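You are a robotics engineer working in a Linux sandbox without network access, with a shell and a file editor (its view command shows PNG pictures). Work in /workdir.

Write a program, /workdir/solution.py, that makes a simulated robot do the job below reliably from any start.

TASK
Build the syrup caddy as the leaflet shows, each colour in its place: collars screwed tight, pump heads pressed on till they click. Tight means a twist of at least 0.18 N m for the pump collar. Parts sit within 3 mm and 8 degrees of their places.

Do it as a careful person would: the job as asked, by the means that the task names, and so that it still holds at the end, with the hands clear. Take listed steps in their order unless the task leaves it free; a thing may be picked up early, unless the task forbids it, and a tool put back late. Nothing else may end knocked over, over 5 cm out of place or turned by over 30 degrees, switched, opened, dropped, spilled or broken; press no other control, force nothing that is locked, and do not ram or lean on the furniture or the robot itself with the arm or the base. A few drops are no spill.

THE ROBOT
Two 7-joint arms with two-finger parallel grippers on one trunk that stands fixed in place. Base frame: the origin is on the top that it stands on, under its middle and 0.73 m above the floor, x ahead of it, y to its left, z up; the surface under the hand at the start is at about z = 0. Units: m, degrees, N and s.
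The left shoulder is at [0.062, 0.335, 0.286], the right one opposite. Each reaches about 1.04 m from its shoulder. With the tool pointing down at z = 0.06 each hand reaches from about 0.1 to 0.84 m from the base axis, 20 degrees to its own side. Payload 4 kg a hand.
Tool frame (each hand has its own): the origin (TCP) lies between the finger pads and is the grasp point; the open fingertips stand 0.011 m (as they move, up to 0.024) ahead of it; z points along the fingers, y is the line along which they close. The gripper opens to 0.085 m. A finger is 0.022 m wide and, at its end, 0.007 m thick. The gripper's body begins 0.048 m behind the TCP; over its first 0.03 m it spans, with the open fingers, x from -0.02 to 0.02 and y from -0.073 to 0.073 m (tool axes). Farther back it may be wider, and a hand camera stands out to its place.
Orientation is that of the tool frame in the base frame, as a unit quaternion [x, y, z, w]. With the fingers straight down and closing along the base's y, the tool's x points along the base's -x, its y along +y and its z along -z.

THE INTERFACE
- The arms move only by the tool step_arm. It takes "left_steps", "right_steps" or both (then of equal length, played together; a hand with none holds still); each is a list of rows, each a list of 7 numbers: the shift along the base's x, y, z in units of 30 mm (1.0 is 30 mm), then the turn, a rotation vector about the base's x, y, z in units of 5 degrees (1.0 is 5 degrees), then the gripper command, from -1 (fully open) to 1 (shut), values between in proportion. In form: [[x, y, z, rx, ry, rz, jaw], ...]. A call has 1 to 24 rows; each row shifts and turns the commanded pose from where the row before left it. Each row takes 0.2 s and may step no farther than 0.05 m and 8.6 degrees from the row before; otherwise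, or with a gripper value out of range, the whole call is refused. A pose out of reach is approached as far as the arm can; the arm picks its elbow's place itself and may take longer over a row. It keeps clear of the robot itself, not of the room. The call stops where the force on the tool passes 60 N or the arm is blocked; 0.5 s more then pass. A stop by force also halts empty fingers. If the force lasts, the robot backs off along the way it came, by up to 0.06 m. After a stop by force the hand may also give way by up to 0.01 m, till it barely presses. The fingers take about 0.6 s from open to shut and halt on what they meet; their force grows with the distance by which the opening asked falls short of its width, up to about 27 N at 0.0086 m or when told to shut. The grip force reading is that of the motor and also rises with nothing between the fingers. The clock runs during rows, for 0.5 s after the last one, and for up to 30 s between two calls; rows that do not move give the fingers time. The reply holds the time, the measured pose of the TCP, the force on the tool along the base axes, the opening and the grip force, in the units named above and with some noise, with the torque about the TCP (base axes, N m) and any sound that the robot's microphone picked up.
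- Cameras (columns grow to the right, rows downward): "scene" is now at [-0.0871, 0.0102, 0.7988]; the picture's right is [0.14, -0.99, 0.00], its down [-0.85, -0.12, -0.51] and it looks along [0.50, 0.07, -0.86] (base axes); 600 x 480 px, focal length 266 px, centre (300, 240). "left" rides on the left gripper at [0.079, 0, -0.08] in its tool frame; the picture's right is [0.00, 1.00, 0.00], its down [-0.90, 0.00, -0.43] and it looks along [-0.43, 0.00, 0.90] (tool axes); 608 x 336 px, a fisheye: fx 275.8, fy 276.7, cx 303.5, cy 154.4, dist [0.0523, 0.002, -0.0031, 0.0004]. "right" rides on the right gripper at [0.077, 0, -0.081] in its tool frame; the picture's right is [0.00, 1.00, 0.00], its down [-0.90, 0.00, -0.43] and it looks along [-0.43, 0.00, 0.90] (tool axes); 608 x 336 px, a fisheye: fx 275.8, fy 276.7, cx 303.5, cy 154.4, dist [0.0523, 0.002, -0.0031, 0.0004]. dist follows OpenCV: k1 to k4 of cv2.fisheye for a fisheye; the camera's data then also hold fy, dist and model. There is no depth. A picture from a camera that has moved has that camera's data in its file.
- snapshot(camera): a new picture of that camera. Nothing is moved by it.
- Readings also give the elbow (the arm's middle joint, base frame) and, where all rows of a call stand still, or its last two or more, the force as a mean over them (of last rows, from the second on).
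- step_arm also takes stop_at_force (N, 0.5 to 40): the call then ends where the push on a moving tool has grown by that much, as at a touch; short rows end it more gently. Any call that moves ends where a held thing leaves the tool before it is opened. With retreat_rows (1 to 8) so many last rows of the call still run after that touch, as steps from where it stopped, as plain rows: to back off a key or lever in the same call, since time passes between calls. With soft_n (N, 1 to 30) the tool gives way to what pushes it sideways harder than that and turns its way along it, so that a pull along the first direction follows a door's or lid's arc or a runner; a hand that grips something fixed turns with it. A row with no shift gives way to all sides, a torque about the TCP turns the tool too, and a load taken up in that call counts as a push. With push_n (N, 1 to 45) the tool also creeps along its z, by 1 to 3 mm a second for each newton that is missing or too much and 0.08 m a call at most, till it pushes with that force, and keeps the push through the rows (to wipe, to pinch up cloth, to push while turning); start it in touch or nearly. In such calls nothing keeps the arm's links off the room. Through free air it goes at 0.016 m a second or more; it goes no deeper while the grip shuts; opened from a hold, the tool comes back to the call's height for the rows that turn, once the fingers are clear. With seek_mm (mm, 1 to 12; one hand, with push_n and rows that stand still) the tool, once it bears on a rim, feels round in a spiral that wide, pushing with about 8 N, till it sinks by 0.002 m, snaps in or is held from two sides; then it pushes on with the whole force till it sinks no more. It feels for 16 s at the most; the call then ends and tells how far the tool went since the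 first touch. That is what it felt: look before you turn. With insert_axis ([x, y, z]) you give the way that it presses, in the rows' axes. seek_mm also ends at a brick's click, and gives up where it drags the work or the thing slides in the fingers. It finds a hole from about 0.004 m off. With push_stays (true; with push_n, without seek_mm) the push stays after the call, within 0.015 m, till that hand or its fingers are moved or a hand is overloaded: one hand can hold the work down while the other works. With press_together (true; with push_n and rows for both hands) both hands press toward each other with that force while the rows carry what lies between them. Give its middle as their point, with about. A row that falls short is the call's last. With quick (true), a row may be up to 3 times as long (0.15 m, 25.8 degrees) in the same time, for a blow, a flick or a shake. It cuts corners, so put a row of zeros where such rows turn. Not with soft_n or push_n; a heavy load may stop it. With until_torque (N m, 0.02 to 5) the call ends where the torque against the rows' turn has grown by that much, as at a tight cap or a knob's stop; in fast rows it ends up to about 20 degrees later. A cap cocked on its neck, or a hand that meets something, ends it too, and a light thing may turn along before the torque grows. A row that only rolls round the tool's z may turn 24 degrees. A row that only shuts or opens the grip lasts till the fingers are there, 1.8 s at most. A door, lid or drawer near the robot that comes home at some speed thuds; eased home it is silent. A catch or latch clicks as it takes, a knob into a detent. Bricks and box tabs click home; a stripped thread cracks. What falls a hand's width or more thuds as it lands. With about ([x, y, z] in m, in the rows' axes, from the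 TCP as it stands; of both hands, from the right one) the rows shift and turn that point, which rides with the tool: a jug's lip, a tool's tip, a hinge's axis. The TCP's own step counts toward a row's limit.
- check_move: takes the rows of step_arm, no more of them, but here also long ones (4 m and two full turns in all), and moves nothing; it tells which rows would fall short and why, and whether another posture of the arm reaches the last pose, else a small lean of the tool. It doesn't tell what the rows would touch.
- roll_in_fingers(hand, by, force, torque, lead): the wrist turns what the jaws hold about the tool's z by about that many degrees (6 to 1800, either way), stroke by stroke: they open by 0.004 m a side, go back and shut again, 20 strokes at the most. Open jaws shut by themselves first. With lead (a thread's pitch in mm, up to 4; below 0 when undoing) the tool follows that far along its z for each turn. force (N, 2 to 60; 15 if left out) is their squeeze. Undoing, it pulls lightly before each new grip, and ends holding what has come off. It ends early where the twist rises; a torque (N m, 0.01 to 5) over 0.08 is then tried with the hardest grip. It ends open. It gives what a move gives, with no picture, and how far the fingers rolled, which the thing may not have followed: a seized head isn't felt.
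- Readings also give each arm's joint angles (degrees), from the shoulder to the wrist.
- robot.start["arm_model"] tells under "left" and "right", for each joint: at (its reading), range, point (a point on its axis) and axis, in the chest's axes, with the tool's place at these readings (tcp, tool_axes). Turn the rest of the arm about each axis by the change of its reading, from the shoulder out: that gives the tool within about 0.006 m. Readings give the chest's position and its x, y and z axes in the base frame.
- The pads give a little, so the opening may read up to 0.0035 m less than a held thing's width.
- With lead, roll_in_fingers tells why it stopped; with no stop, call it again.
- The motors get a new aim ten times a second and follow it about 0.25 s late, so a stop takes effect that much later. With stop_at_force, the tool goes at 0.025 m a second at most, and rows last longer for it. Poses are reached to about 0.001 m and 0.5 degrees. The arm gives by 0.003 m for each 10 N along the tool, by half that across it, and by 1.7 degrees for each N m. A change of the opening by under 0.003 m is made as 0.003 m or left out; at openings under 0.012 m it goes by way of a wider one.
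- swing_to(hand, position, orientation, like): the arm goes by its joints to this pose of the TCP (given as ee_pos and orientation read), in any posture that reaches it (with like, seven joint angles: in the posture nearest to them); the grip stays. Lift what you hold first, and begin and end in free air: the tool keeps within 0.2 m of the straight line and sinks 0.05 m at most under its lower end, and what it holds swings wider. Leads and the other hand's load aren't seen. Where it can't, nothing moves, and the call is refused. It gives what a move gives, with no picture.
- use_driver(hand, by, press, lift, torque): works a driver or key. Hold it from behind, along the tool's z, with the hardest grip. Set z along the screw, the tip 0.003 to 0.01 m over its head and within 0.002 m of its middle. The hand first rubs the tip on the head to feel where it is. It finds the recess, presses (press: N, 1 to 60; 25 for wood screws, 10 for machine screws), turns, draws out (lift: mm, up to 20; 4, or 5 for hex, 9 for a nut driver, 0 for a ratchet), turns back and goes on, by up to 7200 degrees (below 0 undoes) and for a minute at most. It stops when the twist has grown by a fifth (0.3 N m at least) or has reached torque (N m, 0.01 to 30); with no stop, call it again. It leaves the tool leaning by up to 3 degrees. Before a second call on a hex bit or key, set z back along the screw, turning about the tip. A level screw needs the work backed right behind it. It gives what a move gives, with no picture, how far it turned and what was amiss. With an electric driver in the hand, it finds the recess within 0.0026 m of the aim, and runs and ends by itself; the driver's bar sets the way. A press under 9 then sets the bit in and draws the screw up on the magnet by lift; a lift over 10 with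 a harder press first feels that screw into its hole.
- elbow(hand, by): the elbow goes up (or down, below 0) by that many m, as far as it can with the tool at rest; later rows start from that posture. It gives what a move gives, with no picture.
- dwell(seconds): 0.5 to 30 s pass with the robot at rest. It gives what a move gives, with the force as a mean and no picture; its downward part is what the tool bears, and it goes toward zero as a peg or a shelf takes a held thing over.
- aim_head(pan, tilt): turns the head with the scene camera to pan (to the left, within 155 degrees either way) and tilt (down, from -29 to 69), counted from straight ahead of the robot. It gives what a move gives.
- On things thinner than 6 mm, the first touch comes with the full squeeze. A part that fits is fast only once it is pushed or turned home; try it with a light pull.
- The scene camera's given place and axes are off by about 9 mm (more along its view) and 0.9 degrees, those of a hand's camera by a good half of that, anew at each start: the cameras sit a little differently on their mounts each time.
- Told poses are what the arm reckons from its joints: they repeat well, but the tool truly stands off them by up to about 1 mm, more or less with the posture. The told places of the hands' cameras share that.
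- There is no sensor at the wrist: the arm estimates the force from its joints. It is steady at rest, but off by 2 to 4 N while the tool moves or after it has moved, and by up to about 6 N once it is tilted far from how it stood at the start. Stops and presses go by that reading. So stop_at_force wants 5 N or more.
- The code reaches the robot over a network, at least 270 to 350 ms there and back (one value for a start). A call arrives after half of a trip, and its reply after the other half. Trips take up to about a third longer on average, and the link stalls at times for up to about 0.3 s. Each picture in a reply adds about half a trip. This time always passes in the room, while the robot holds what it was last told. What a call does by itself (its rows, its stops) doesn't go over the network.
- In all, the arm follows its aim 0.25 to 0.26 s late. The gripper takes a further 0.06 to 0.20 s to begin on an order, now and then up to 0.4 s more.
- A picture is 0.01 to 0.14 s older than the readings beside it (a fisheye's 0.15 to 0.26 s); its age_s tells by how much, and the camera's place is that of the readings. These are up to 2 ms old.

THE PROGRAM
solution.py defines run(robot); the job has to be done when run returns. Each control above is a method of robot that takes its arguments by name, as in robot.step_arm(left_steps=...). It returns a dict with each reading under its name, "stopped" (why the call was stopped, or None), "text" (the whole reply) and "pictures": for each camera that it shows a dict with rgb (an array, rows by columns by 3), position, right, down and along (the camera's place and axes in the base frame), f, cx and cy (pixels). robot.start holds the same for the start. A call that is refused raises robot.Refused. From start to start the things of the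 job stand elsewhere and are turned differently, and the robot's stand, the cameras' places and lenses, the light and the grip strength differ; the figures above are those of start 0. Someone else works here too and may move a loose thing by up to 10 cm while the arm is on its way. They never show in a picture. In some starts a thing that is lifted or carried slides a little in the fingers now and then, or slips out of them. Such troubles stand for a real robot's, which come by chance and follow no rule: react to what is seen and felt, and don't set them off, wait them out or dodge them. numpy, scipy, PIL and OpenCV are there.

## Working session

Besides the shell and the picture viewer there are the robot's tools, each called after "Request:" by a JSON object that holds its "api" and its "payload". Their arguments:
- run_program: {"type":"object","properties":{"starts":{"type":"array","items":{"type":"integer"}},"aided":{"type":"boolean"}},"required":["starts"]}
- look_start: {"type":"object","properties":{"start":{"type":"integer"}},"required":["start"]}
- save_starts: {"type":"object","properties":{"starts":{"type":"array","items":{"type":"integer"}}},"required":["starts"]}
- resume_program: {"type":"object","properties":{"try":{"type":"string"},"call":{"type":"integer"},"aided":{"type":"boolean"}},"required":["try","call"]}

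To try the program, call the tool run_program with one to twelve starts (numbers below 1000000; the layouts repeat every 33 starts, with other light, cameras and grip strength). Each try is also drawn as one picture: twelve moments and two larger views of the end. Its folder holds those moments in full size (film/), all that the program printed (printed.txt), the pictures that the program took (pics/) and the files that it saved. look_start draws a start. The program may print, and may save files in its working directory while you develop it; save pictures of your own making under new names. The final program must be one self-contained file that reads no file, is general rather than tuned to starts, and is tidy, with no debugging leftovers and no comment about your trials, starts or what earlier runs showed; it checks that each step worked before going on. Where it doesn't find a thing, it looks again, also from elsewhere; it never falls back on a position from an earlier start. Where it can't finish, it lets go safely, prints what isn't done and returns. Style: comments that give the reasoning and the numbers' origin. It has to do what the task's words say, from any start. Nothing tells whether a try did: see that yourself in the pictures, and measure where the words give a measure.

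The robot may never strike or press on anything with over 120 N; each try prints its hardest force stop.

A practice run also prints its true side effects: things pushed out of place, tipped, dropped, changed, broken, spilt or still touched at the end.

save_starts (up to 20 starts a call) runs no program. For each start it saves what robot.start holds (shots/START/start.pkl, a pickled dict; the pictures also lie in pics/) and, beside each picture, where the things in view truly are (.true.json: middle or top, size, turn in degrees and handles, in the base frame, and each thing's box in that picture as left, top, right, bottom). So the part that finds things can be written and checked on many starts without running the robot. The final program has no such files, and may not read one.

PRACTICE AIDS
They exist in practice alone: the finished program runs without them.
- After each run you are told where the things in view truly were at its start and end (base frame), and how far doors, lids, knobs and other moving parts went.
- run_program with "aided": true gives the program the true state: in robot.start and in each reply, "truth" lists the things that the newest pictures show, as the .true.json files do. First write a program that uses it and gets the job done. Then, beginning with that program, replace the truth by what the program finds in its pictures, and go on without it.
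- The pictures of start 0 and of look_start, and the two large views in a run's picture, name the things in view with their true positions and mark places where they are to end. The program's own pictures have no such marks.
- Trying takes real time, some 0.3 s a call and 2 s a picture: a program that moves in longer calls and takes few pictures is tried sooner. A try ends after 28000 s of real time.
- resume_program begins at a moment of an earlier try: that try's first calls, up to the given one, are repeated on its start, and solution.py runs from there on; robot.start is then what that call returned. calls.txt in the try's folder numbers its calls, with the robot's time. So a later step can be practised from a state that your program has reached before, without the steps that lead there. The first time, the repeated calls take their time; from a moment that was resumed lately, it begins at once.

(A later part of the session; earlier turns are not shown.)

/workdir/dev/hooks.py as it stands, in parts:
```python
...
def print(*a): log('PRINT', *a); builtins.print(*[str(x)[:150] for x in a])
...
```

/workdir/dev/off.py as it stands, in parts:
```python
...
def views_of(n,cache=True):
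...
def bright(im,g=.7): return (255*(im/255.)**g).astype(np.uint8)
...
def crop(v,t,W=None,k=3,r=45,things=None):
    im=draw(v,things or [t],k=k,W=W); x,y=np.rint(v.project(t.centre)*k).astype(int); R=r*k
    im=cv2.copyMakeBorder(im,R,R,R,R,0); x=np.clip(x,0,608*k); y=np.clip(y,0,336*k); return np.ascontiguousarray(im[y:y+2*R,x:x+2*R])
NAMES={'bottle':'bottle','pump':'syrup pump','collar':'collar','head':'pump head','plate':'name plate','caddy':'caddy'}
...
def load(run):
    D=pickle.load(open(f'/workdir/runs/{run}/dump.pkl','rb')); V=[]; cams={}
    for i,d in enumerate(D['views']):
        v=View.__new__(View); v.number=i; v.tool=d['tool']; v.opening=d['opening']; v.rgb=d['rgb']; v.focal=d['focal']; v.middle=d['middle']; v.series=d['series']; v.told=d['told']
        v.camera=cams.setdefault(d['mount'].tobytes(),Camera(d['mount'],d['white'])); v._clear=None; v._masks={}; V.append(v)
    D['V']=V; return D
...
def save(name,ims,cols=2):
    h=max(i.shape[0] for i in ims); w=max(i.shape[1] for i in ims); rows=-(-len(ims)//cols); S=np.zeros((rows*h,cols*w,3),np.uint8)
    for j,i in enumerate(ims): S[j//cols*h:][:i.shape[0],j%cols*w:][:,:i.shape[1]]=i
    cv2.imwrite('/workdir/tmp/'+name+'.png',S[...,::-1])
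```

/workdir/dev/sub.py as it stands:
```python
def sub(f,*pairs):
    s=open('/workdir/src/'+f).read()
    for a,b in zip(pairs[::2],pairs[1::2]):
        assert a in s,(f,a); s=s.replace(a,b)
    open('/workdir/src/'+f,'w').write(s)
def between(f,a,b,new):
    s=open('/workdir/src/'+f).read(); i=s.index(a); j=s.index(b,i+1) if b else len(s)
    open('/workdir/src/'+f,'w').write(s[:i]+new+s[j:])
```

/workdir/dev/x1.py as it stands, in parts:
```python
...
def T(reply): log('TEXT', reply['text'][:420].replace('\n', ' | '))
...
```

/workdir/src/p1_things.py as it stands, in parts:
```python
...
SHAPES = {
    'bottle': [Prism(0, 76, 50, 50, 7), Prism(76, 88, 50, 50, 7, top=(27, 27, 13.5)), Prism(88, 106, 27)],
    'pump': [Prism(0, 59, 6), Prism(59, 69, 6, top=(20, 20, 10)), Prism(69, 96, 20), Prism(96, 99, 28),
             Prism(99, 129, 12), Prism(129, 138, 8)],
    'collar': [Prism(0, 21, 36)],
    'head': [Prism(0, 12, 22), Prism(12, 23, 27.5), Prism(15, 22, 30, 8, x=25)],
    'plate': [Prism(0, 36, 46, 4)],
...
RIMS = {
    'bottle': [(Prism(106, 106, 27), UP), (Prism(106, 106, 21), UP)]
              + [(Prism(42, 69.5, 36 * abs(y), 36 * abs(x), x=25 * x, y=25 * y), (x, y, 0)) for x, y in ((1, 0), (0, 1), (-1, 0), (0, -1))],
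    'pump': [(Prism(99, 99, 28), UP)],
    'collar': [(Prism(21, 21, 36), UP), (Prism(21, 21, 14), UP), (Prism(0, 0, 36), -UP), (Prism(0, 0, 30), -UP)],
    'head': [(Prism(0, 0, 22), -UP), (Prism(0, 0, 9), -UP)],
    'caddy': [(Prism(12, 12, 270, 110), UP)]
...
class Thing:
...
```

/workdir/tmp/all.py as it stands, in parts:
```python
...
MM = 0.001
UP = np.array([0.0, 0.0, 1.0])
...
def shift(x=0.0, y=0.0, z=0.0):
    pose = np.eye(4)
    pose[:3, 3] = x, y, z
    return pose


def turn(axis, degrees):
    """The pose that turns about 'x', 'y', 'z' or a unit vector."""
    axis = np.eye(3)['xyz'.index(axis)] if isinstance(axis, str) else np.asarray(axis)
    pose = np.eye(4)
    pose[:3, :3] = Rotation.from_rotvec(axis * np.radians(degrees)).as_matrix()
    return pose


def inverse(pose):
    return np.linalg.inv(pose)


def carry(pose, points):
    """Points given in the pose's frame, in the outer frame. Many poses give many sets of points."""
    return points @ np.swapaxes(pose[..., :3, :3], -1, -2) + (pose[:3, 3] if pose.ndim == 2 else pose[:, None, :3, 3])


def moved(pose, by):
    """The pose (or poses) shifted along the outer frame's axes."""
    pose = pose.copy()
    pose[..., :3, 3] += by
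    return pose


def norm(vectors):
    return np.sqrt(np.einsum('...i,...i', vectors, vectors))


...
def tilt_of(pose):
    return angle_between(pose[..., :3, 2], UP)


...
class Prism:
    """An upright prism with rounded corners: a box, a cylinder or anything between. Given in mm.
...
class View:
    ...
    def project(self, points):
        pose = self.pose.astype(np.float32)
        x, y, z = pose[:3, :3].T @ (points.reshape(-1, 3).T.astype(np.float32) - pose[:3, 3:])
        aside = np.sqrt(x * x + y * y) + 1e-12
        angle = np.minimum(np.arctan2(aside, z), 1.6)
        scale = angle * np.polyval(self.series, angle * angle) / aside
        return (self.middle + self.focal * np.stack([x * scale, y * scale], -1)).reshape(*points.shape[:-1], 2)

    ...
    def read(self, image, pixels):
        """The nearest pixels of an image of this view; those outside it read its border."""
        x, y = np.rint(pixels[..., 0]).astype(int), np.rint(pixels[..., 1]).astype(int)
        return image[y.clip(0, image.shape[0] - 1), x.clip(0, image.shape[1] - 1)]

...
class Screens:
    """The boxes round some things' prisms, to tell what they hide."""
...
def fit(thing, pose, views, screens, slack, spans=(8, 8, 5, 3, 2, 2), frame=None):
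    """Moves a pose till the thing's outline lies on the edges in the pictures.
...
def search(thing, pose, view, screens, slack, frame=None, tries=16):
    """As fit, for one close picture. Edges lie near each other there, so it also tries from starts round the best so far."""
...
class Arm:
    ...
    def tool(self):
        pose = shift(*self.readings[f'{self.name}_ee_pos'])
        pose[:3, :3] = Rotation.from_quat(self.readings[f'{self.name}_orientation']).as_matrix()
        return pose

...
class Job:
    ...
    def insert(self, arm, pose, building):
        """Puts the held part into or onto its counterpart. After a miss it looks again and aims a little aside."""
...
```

View /workdir/tmp/a.png

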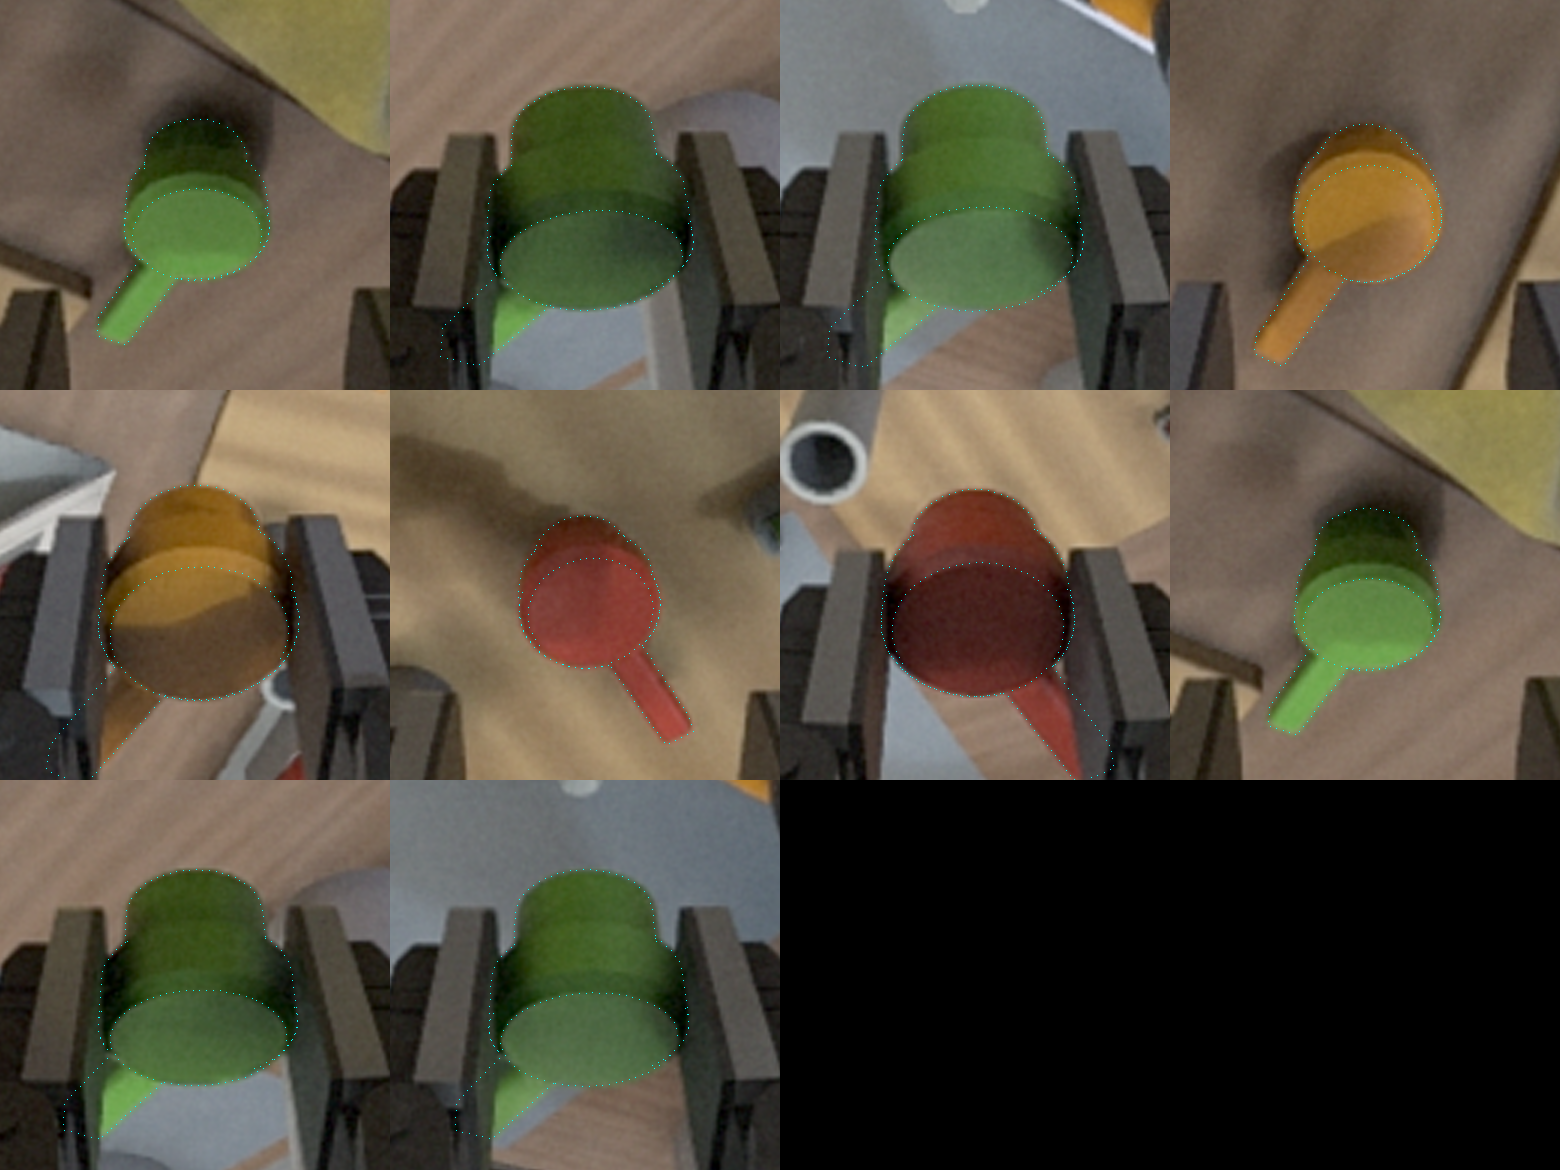

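```bash
cd /workdir; python3 - <<'E'
import sys; sys.path.insert(0,'dev')
from sub import *
sub('p1_things.py',"'head': [Prism(0, 12, 22), Prism(12, 23, 27.5), Prism(15, 22, 30, 8, x=25)],",
"'head': [Prism(0, 13, 21.5), Prism(13, 21, 28), Prism(21, 23, 28, top=(24.5, 24.5, 12.25)), Prism(14.5, 20, 30, 7, x=25)],",
"'head': [(Prism(0, 0, 22), -UP), (Prism(0, 0, 9), -UP)],","'head': [(Prism(23, 23, 24.5), UP), (Prism(0, 0, 21.5), -UP), (Prism(0, 0, 9), -UP)],")
E
cat > tmp/cm.py <<'E'
import sys,re; sys.path.insert(0,'/workdir/dev')
from off import *
kind=sys.argv[1]; data=[]
H=dict(collar=21,pump=138,plate=36,bottle=106)[kind]
for run in ('012_start2','011_start2','011_start20','011_start0'):
    D=load(run); k=0
    for n,v in enumerate(D['V']):
        for x in D['truths'][n] or []:
            foot=x['centre'][2]-H/2000
            if NAMES[kind] in x['name'] and x['tilt']<=1 and norm(np.array(x['centre'])-v.eye)<.215 and (foot>.13 or foot<.011 and kind!='pump' or kind=='bottle' and foot>.055) and k<6:
                pose=shift(*x['centre'])@turn('z',x['yaw'])@shift(0,0,-H/2000)
                if v.read(v.clear,v.project(np.array([x['centre']])))[0]==0 or abs(v.project(np.array([x['centre']]))[0,0]-304)>100: continue
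                col={'pump':'white','collar':'black'}.get(kind) or x['name'].split()[0]
                p,s=fit(Thing(kind,col),pose,[v],Screens([]),(3,3,.7,.3,.3,1),(12,8,5,3,2))
                data.append((v,col,p)); k+=1; print(run[4:],n,round(s,2),((p-pose)[:3,3]*1000).round(1),end=' | ')
def cone(d): return (d,d,d/2)
def model(q):
    if kind=='collar':
        SHAPES[kind]=[Prism(0,q['h1'],q['d']),Prism(q['h1'],21,q['d'],top=cone(q['top']))]; RIMS[kind]=[(Prism(21,21,q['top']),UP),(Prism(21,21,q['hole']),UP)]
    if kind=='pump':
        SHAPES[kind]=[Prism(0,q['z1'],q['d1']),Prism(q['z1'],q['z2'],q['d1'],top=cone(q['d2'])),Prism(q['z2'],q['z3'],q['d2']),Prism(q['z3'],q['z4'],q['d3']),Prism(q['z4'],q['z5'],q['d4']),Prism(q['z5'],138,q['d5'])]; RIMS[kind]=[(Prism(q['z4'],q['z4'],q['d3']),UP)]
    if kind=='plate':
        SHAPES[kind]=[Prism(0,q['h'],q['w'],q['t'])]
    if kind=='bottle':
        SHAPES[kind]=[Prism(0,q['z1'],q['w'],q['w'],q['r']),Prism(q['z1'],q['z2'],q['w'],q['w'],q['r'],top=cone(q['d'])),Prism(q['z2'],106,q['n'])]
        RIMS[kind]=[(Prism(106,106,q['n']),UP),(Prism(106,106,q['i']),UP)]+[(Prism(q['l0'],q['l1'],q['lw']*abs(y),q['lw']*abs(x),x=25*x,y=25*y),(x,y,0)) for x,y in ((1,0),(0,1),(-1,0),(0,-1))]
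def one(v,c,p): return fit(Thing(kind,c),p,[v],Screens([]),(1.5,1.5,.5,.3,.3,1),(3,2,2))
def score(q):
    model(q); return np.mean([one(*d)[1] for d in data])
q=dict(collar=dict(d=36,h1=20,top=35,hole=14),pump=dict(d1=6,z1=59,z2=69,d2=20,z3=96,d3=28,z4=99,d4=12,z5=129,d5=8),plate=dict(h=36,w=46,t=4),
 bottle=dict(w=50,r=7,z1=76,z2=88,d=27,n=27,i=21,l0=42,l1=69.5,lw=36))[kind]
best=score(q); print('\n',best)
for step in (1,1,.5,.5):
    for k in q:
        for d in (step,-step):
            while True:
                r=dict(q); r[k]+=d; s=score(r)
                if s>best+.002: q,best=r,s
                else: break
print(q,round(best,3))
model(q); ims=[]
for v,c,p in data[::max(1,len(data)//4)][:4]:
    t=Thing(kind,c,one(v,c,p)[0]); ims.append(crop(v,t,k=2,r=100) if kind=='bottle' else crop(v,t,k=3,r=67))
save(kind,ims,4)
E
rm -f tmp/*.png; export OMP_NUM_THREADS=1; (python3 tmp/cm.py collar; python3 tmp/cm.py plate) > tmp/o1 & (python3 tmp/cm.py pump;  python3 tmp/cm.py bottle) > tmp/o2; wait; cat tmp/o1 tmp/o2 | cut -c1-420; python3 -c "
import cv2,numpy as np
I=[cv2.imread('tmp/%s.png'%k) for k in('collar','plate','pump','bottle')]
cv2.imwrite('tmp/a.png',np.concatenate([np.pad(i,((0,0),(0,1608-i.shape[1]),(0,0))) for i in I]))"
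```

```text
start2 46 0.57 [-1.5 -0.2 -0.1] | start2 47 0.72 [-3.  -0.2 -0.5] | start2 48 0.73 [-2.9  1.5 -0.5] | start2 49 0.76 [-3.1  1.  -0.3] | start2 52 0.67 [ 1.2 -1.6 -0.4] | start2 53 0.69 [ 2.1 -1.9 -0.4] | 
 0.6593872130775853
{'d': 36, 'h1': 21, 'top': 36, 'hole': 14} 0.736
start2 12 0.52 [-0.7 -0.8 -0. ] | start2 18 0.44 [-1.3 -1.2 -0. ] | start2 18 0.74 [ 0.4 -1.5 -0.2] | start2 19 0.79 [-1.7 -1.5 -0.3] | 
 0.6330298772361967
{'h': 35, 'w': 46, 't': 4} 0.644
start2 35 0.62 [ 1.  -0.3 -0. ] | start2 36 0.62 [ 0.8 -0.8  0. ] | start2 39 0.6 [ 1.1 -0.6 -0. ] | start2 40 0.47 [0.8 0.2 0. ] | start2 43 0.6 [ 1.  -0.8  0. ] | start2 44 0.59 [ 0.4 -1.2 -0. ] | start20 32 0.52 [-1.6 -1.3  0.1] | start20 33 0.3 [-0.5 -1.5  0.1] | start20 36 0.45 [-0.3 -2.   0.1] | start20 39 0.54 [-0.7 -1.6  0.1] | start0 81 0.51 [-0.7  0.3 -0. ] | start0 82 0.6 [-0.4 -0.7  0. ] | 
 0.5389199270155679
{'d1': 6, 'z1': 59, 'z2': 68, 'd2': 20.5, 'z3': 96, 'd3': 28, 'z4': 99, 'd4': 12, 'z5': 128, 'd5': 8} 0.558
start2 21 0.68 [-2.3  2.  -0. ] | start2 22 0.58 [-1.7  2.   0.5] | start2 23 0.55 [-1.3  1.1  1. ] | start2 24 0.57 [-2.2  1.4  0.3] | start2 26 0.64 [-2.3 -1.3  0.1] | start2 27 0.58 [-3.2 -0.9  0.3] | start20 18 0.68 [-0.2 -0.9  0. ] | start20 19 0.62 [ 0.2 -1.   0. ] | start20 20 0.62 [-1.  -0.6 -0. ] | start20 22 0.63 [-2.6  0.1  0.2] | start20 23 0.6 [-2.7 -0.6  0.8] | start20 24 0.54 [-1.1  2.5  0.5] | start0 
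 0.6002832711583523
{'w': 51, 'r': 7.5, 'z1': 75, 'z2': 89, 'd': 27, 'n': 28, 'i': 22, 'l0': 42, 'l1': 69.5, 'lw': 37.5} 0.682
```

View /workdir/tmp/a.png

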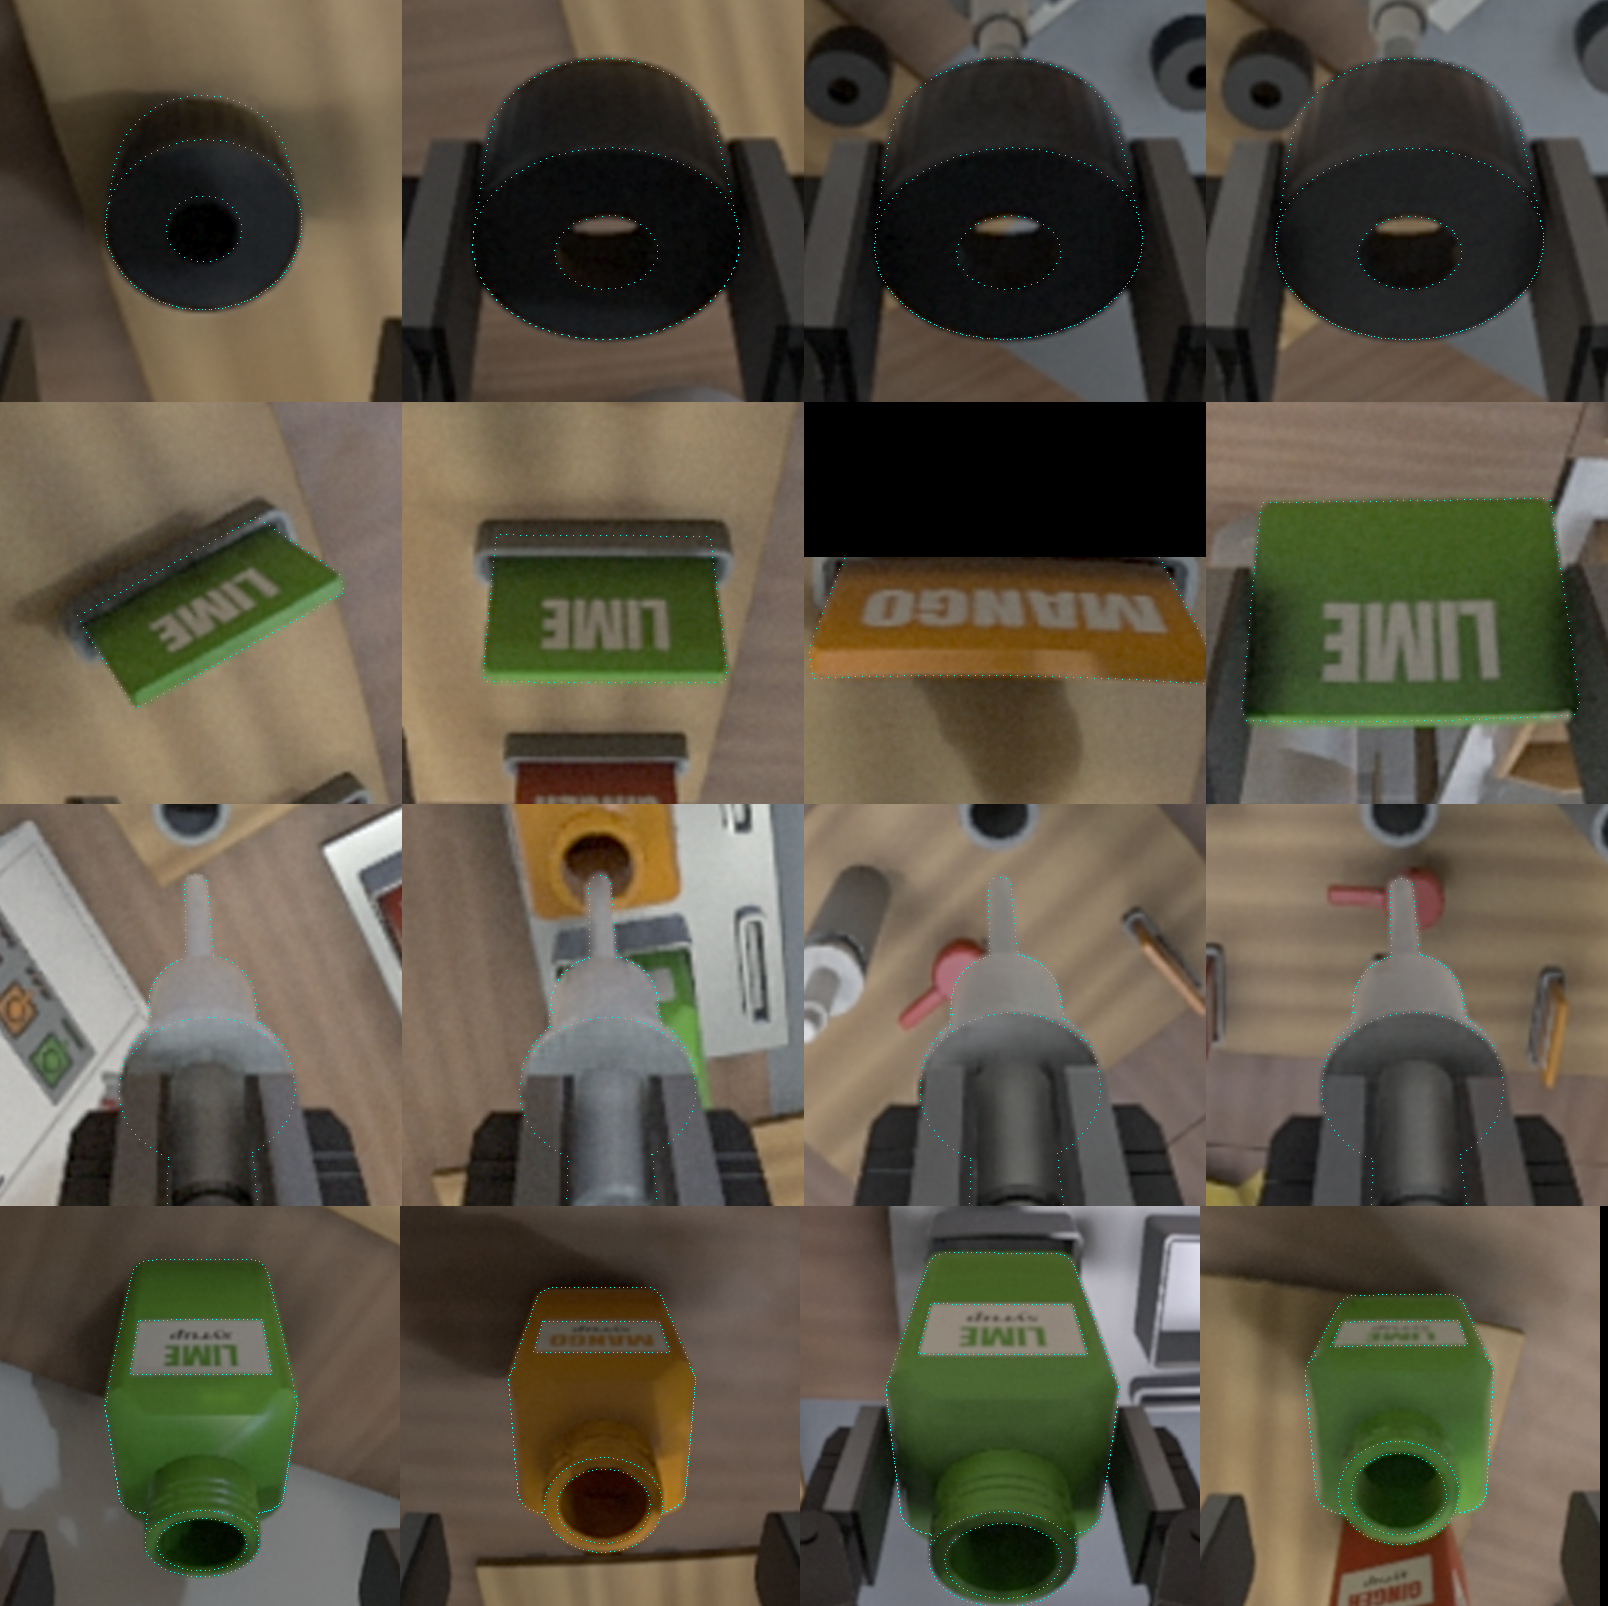

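```bash
cd /workdir; cat > tmp/a.py <<'E'
import sys; sys.path.insert(0,'/workdir/dev')
from off import *
ims=[]
for n in (2,0,20,5):
    V,sp=views_of(n); C=pickle.load(open(f'/workdir/tmp/c{n}.pkl','rb'))
    for h,vs in (('left',V[:9]),('right',V[9:18])):
        z=C[h][1][:,2]*1000; print(n,h,(C[h][0][:3,3]*1000).round(1),'z hist',np.histogram(z,np.arange(-5.5,14))[0],vs[0].opening)
        if h=='right' and n!=2: continue
        if n==5: continue
        v=vs[0]; im=np.median([x.rgb for x in vs],0).astype(np.uint8); k=4
        im=cv2.resize(bright(im,.6),None,fx=k,fy=k,interpolation=cv2.INTER_CUBIC)
        for s in (1,-1):
            pts=np.array([(x,s*y,z) for x in (-11,11) for y in (42.6,50) for z in (11,-26)])*MM
            for x,y in (v.project(carry(v.tool,pts))+.5)*k-.5: cv2.circle(im,(int(round(x)),int(round(y))),2,(0,255,255),-1)
        ims.append(np.concatenate([im[190*k:330*k,130*k:230*k],im[190*k:330*k,378*k:478*k]],1))
save('a',ims,2)
E
rm -f tmp/*.png; OMP_NUM_THREADS=1 python3 tmp/a.py
```

```text
2 left [-1.7 -4.8  7.3] z hist [ 2  2 10  5  5 10 12 12 20 17 17 18 29 30 53 40 23 15 15] 0.0851
2 right [-3.1  0.1  6.1] z hist [11  4  6  8 18 15 21 27 26 22 15 34 35 55 38 37 25 15 26] 0.0851
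0 left [0.5 9.  5.6] z hist [ 2  1  5  2  7  6 13  7 10 19 20 14 20 32 26 34 37 20 12] 0.0853
0 right [ 1.9 -0.8 -6. ] z hist [ 4  7  7  5 16 13 21 21 12 17 21 12 19 27 35 22 24 17 10] 0.0853
20 left [-0.5 -1.9 -6.6] z hist [ 4  9 10 11  9 13 17 14 17 21 23 33 46 52 50 44 28 25 25] 0.0853
20 right [-3.7  4.2 10.1] z hist [ 4  7  2  9  7 10 17 13 10  8 30 22 21 17 18 26 23 26 21] 0.0853
5 left [-2.8 -5.7 -0. ] z hist [ 2  3 13  8  9 10 16 26 23 17 18 27 33 44 44 38 47 57 30] 0.0852
5 right [ 0.1  2.8 -5.5] z hist [ 4  3  4  6  4 14 18 14 21 21 19 23 25 24 42 35 34 36 36] 0.0852
```

View /workdir/tmp/a.png

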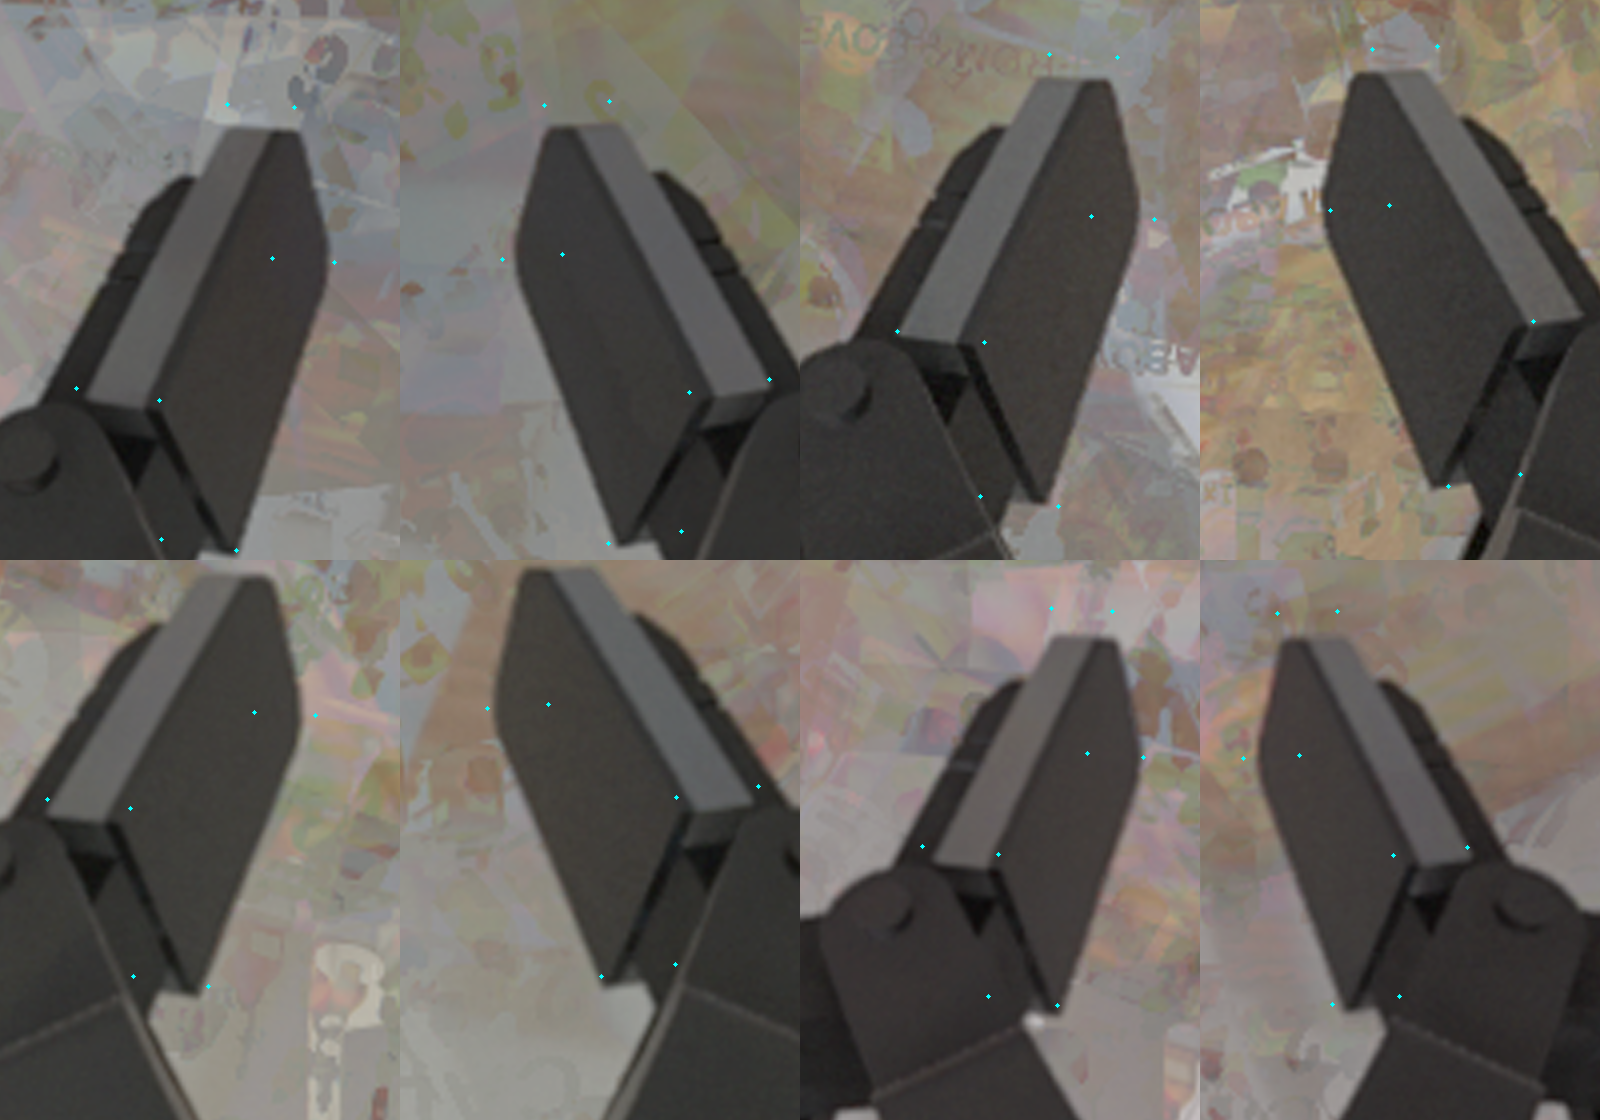

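```bash
cd /workdir; rm -f tmp/*.png; ls runs/011_start3/film | head -20; python3 -c "
import cv2,numpy as np,glob
I=[]
for r in ('011_start3','009_start11','009_start27','011_start20'):
    f=sorted(glob.glob('runs/%s/film/*'%r))[2]; I.append(cv2.resize(cv2.imread(f),(640,480)))
cv2.imwrite('tmp/a.png',np.concatenate([np.concatenate(I[:2],1),np.concatenate(I[2:],1)]))"
```

```text
00_0s.png
01_8s.png
02_19s.png
03_25s.png
04_32s.png
05_42s.png
06_62s.png
07_67s.png
08_76s.png
09_84s.png
10_129s.png
11_130s.png
```

View /workdir/tmp/a.png

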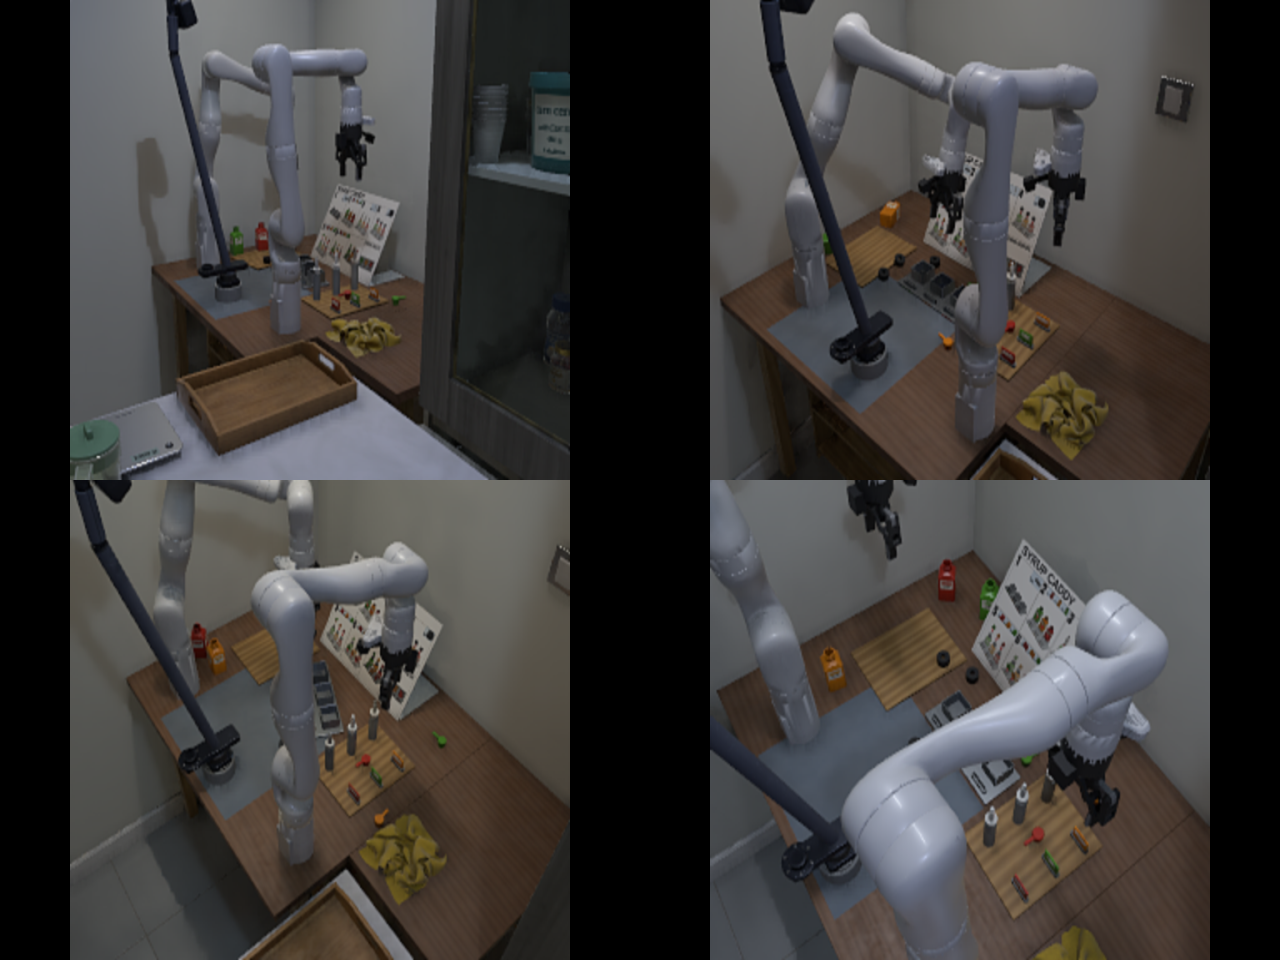

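```bash
cd /workdir; python3 - <<'E'
import sys; sys.path.insert(0,'dev')
from sub import *
sub('p1_things.py',"'bottle': [Prism(0, 76, 50, 50, 7), Prism(76, 88, 50, 50, 7, top=(27, 27, 13.5)), Prism(88, 106, 27)],",
"'bottle': [Prism(0, 75.5, 50.5, 50.5, 7.5), Prism(75.5, 89, 50.5, 50.5, 7.5, top=(27, 27, 13.5)), Prism(89, 106, 27.5)],",
"Prism(99, 129, 12), Prism(129, 138, 8)","Prism(99, 128, 12), Prism(128, 138, 8)",
"[(Prism(106, 106, 27), UP), (Prism(106, 106, 21), UP)]","[(Prism(106, 106, 27.5), UP), (Prism(106, 106, 22), UP)]",
"Prism(42, 69.5, 36 * abs(y), 36 * abs(x), x=25 * x, y=25 * y)","Prism(42, 69.5, 37 * abs(y), 37 * abs(x), x=25 * x, y=25 * y)")
E
cat > tmp/ih.py <<'E'
import sys,re; sys.path.insert(0,'/workdir/dev')
from off import *
rng=np.random.default_rng(1)
for run in sys.argv[1:]:
    D=load(run)
    for n,kind,col,start,res,share,a in D['fits']:
        if not (len(a)>1 and isinstance(a[1],np.ndarray)): continue
        v=D['V'][n]; t=Thing(kind,col)
        x=min([x for x in D['truths'][n] if NAMES[kind] in x['name']],key=lambda x:norm(v.tool[:3,3]-x['centre']))
        if x['tilt']>1: continue
        yaw=x['yaw']-90*(kind=='head'); mid=np.array([.013,0,.0115]) if kind=='head' else t.middle
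        true=shift(*x['centre'])@turn('z',yaw)@shift(*-mid)
        def E(p): return '%s t%.0f'%(np.rint(v.tool[:3,:3].T@(carry(p,mid)-x['centre'])*1000).astype(int).tolist(),tilt_of(p))
        p,s=fit(t,true,[v],Screens([]),(1.5,1,.7,1,1.5,4),(8,5,3,2,2),v.tool)
        W=(3,1.5,4,4,8,6) if kind=='bottle' else (3,.7,4,1.5,10,8)
        q,r=search(t,true,v,Screens([]),W,v.tool,10)
        g=v.tool@shift(z=.008); slid=moved(g@turn('y',rng.choice([-8,0,8]))@inverse(g)@true,.005*UP)
        p2,s2=fit(t,slid,[v],Screens([]),(1.5,1,.7,1,1.5,4),(8,5,3,2,2),v.tool)
        q2,r2=search(t,slid,v,Screens([]),W,v.tool,10)
        print(('%s v%d %s | %s %.2f | %s %.2f || %s %.2f | %s %.2f'%(run[9:],n,kind[:2],E(p),s,E(q),r,E(p2),s2,E(q2),r2)).replace(', ',','))
E
export OMP_NUM_THREADS=1; python3 tmp/ih.py 011_start2 > tmp/o1 & python3 tmp/ih.py 012_start2 011_start0 011_start20 > tmp/o2; wait; cat tmp/o1 tmp/o2 | head -48
```

```text
2 v22 bo | [-2,1,0] t0 0.66 | [-2,1,0] t0 0.67 || [-1,1,-4] t1 0.51 | [-2,1,-2] t0 0.71
2 v23 bo | [-2,1,0] t1 0.71 | [-2,1,0] t1 0.71 || [-1,1,-4] t0 0.49 | [-2,1,0] t1 0.71
2 v24 bo | [-2,2,0] t0 0.70 | [-2,2,0] t0 0.71 || [2,1,-6] t8 0.25 | [-2,2,0] t0 0.71
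2 v27 bo | [-3,1,-1] t0 0.69 | [-3,1,-1] t1 0.71 || [4,0,-5] t7 0.18 | [-3,1,-1] t0 0.71
2 v28 bo | [-2,1,0] t1 0.51 | [-2,2,-1] t1 0.62 || [-4,0,-5] t8 0.35 | [-2,2,-1] t0 0.62
2 v31 bo | [0,1,0] t0 0.69 | [0,1,0] t0 0.69 || [-4,0,-5] t8 0.20 | [0,1,0] t0 0.70
2 v32 bo | [0,0,0] t1 0.68 | [0,0,0] t1 0.69 || [3,0,-5] t8 0.29 | [0,0,0] t1 0.69
2 v35 pu | [0,-1,0] t0 0.60 | [-1,-1,2] t0 0.65 || [8,0,-5] t8 0.18 | [2,-1,-4] t1 0.60
2 v36 pu | [1,-1,0] t0 0.60 | [1,-1,-1] t1 0.61 || [-7,0,-6] t8 0.08 | [-3,1,-8] t13 0.23
2 v39 pu | [0,-1,0] t0 0.59 | [0,-1,0] t3 0.58 || [-7,0,-6] t8 0.17 | [-7,0,-5] t1 0.29
2 v40 pu | [0,-1,0] t0 0.46 | [-2,0,4] t1 0.49 || [7,0,-6] t8 0.17 | [2,-1,-6] t1 0.51
2 v43 pu | [0,-1,0] t0 0.59 | [-1,-1,3] t4 0.51 || [1,-1,-5] t0 0.46 | [1,-1,0] t1 0.53
2 v44 pu | [1,-1,0] t0 0.57 | [0,-1,3] t0 0.62 || [-7,0,-6] t8 0.09 | [-3,0,-8] t13 0.23
2 v47 co | [-3,1,0] t1 0.68 | [-3,1,1] t0 0.75 || [1,0,-5] t8 0.32 | [-3,1,1] t0 0.75
2 v48 co | [-3,1,0] t1 0.69 | [-4,1,1] t1 0.80 || [0,0,-5] t7 0.35 | [-4,1,2] t1 0.81
2 v49 co | [-2,1,0] t0 0.69 | [-3,2,1] t1 0.79 || [0,0,-5] t0 0.32 | [-3,2,1] t1 0.79
2 v53 co | [-2,1,0] t1 0.63 | [-3,2,1] t0 0.74 || [0,0,-5] t1 0.36 | [-3,2,1] t0 0.75
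2 v54 co | [-3,0,0] t1 0.59 | [-4,0,2] t1 0.79 || [-1,0,-5] t0 0.43 | [-4,0,1] t1 0.79
2 v58 co | [0,1,1] t1 0.77 | [-1,1,1] t1 0.83 || [0,0,-5] t8 0.34 | [-1,1,1] t1 0.84
2 v59 co | [-2,1,0] t0 0.58 | [-4,2,1] t0 0.75 || [-1,0,-5] t8 0.30 | [-4,2,1] t1 0.75
2 v63 he | [0,0,0] t0 0.78 | [-1,0,1] t1 0.80 || [1,0,-3] t8 0.21 | [-1,0,1] t1 0.79
2 v1 he | [-1,0,0] t0 0.77 | [-1,0,1] t0 0.79 || [-1,0,-5] t0 0.11 | [-1,0,1] t0 0.80
2 v7 he | [1,0,0] t0 0.60 | [3,0,-2] t8 0.69 || [0,0,-5] t0 0.11 | [3,0,-2] t8 0.66
2 v13 he | [0,1,0] t0 0.74 | [-1,1,2] t1 0.81 || [2,0,-4] t8 0.32 | [-1,1,2] t1 0.80
2 v19 pl | [-1,0,0] t1 0.68 | [1,1,-3] t5 0.77 || [0,0,-5] t8 0.45 | [3,1,-5] t8 0.75
0 v19 bo | [-2,1,0] t0 0.67 | [-2,1,1] t0 0.70 || [-3,0,-5] t8 0.29 | [-2,1,1] t0 0.69
0 v70 bo | [-3,0,0] t0 0.78 | [-3,0,0] t0 0.79 || [-5,0,-3] t7 0.38 | [-3,0,0] t0 0.79
0 v73 bo | [-1,1,0] t1 0.56 | [-1,2,2] t0 0.60 || [3,0,-5] t8 0.11 | [-1,2,2] t0 0.60
0 v74 bo | [0,1,0] t1 0.51 | [-1,0,3] t1 0.52 || [2,0,-5] t7 0.20 | [-2,0,4] t1 0.53
0 v77 bo | [0,1,0] t0 0.66 | [-1,2,1] t0 0.67 || [-2,0,-5] t8 0.26 | [-1,2,1] t0 0.67
0 v78 bo | [0,1,0] t1 0.67 | [0,1,1] t1 0.68 || [-2,0,-5] t8 0.29 | [0,1,1] t1 0.68
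0 v81 pu | [0,1,0] t0 0.52 | [1,1,0] t1 0.52 || [7,0,-6] t8 0.18 | [3,1,-7] t6 0.39
0 v82 pu | [1,0,0] t0 0.60 | [1,-1,-1] t1 0.62 || [2,0,-5] t0 0.47 | [2,0,-3] t0 0.62
20 v19 bo | [-1,1,0] t0 0.72 | [-1,1,0] t0 0.72 || [-3,0,-6] t8 0.28 | [-1,1,0] t0 0.72
20 v20 bo | [-1,0,0] t1 0.69 | [-2,1,1] t1 0.72 || [4,-1,-5] t7 0.24 | [-2,1,1] t1 0.71
20 v23 bo | [-3,1,0] t0 0.72 | [-3,1,0] t0 0.73 || [-5,1,-3] t7 0.38 | [-3,1,0] t1 0.73
20 v24 bo | [-3,1,0] t0 0.71 | [-3,1,1] t1 0.74 || [-2,0,-4] t1 0.47 | [-3,1,1] t1 0.73
20 v25 bo | [-3,1,0] t1 0.72 | [-3,1,0] t1 0.74 || [-2,0,-4] t1 0.49 | [-3,1,0] t1 0.74
20 v28 bo | [-1,1,0] t0 0.64 | [-2,1,1] t0 0.66 || [1,0,-5] t1 0.46 | [-2,1,1] t0 0.66
20 v29 bo | [-2,1,0] t0 0.69 | [-2,1,0] t0 0.70 || [-2,0,-5] t7 0.36 | [-2,1,0] t0 0.70
20 v32 pu | [-2,0,0] t0 0.51 | [-2,0,-1] t1 0.56 || [-7,0,-5] t8 0.08 | [-1,0,-3] t0 0.55
20 v33 pu | [-1,-1,0] t0 0.29 | [-1,-1,1] t2 0.34 || [7,0,-6] t8 0.07 | [1,-1,-6] t1 0.36
20 v34 pu | [-1,0,0] t1 0.53 | [-1,0,-3] t1 0.55 || [6,0,-6] t9 0.18 | [0,0,-6] t1 0.54
20 v35 pu | [-1,-1,0] t1 0.42 | [-2,-1,0] t0 0.47 || [7,0,-6] t8 0.13 | [0,-1,-6] t2 0.45
20 v36 pu | [-1,-1,0] t0 0.32 | [-1,-1,-2] t1 0.50 || [0,-1,-5] t0 0.45 | [-1,-1,-4] t1 0.51
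20 v39 pu | [-1,-1,0] t0 0.55 | [-2,0,1] t1 0.62 || [7,0,-6] t9 0.15 | [1,-1,-6] t1 0.60
20 v40 pu | [0,0,0] t0 0.25 | [-1,0,-1] t2 0.37 || [-7,0,-5] t8 0.03 | [-3,0,-3] t3 0.32
20 v42 pu | [-1,0,0] t0 0.40 | [-1,-1,-2] t1 0.55 || [0,-1,-5] t0 0.55 | [0,-1,-5] t1 0.58
```

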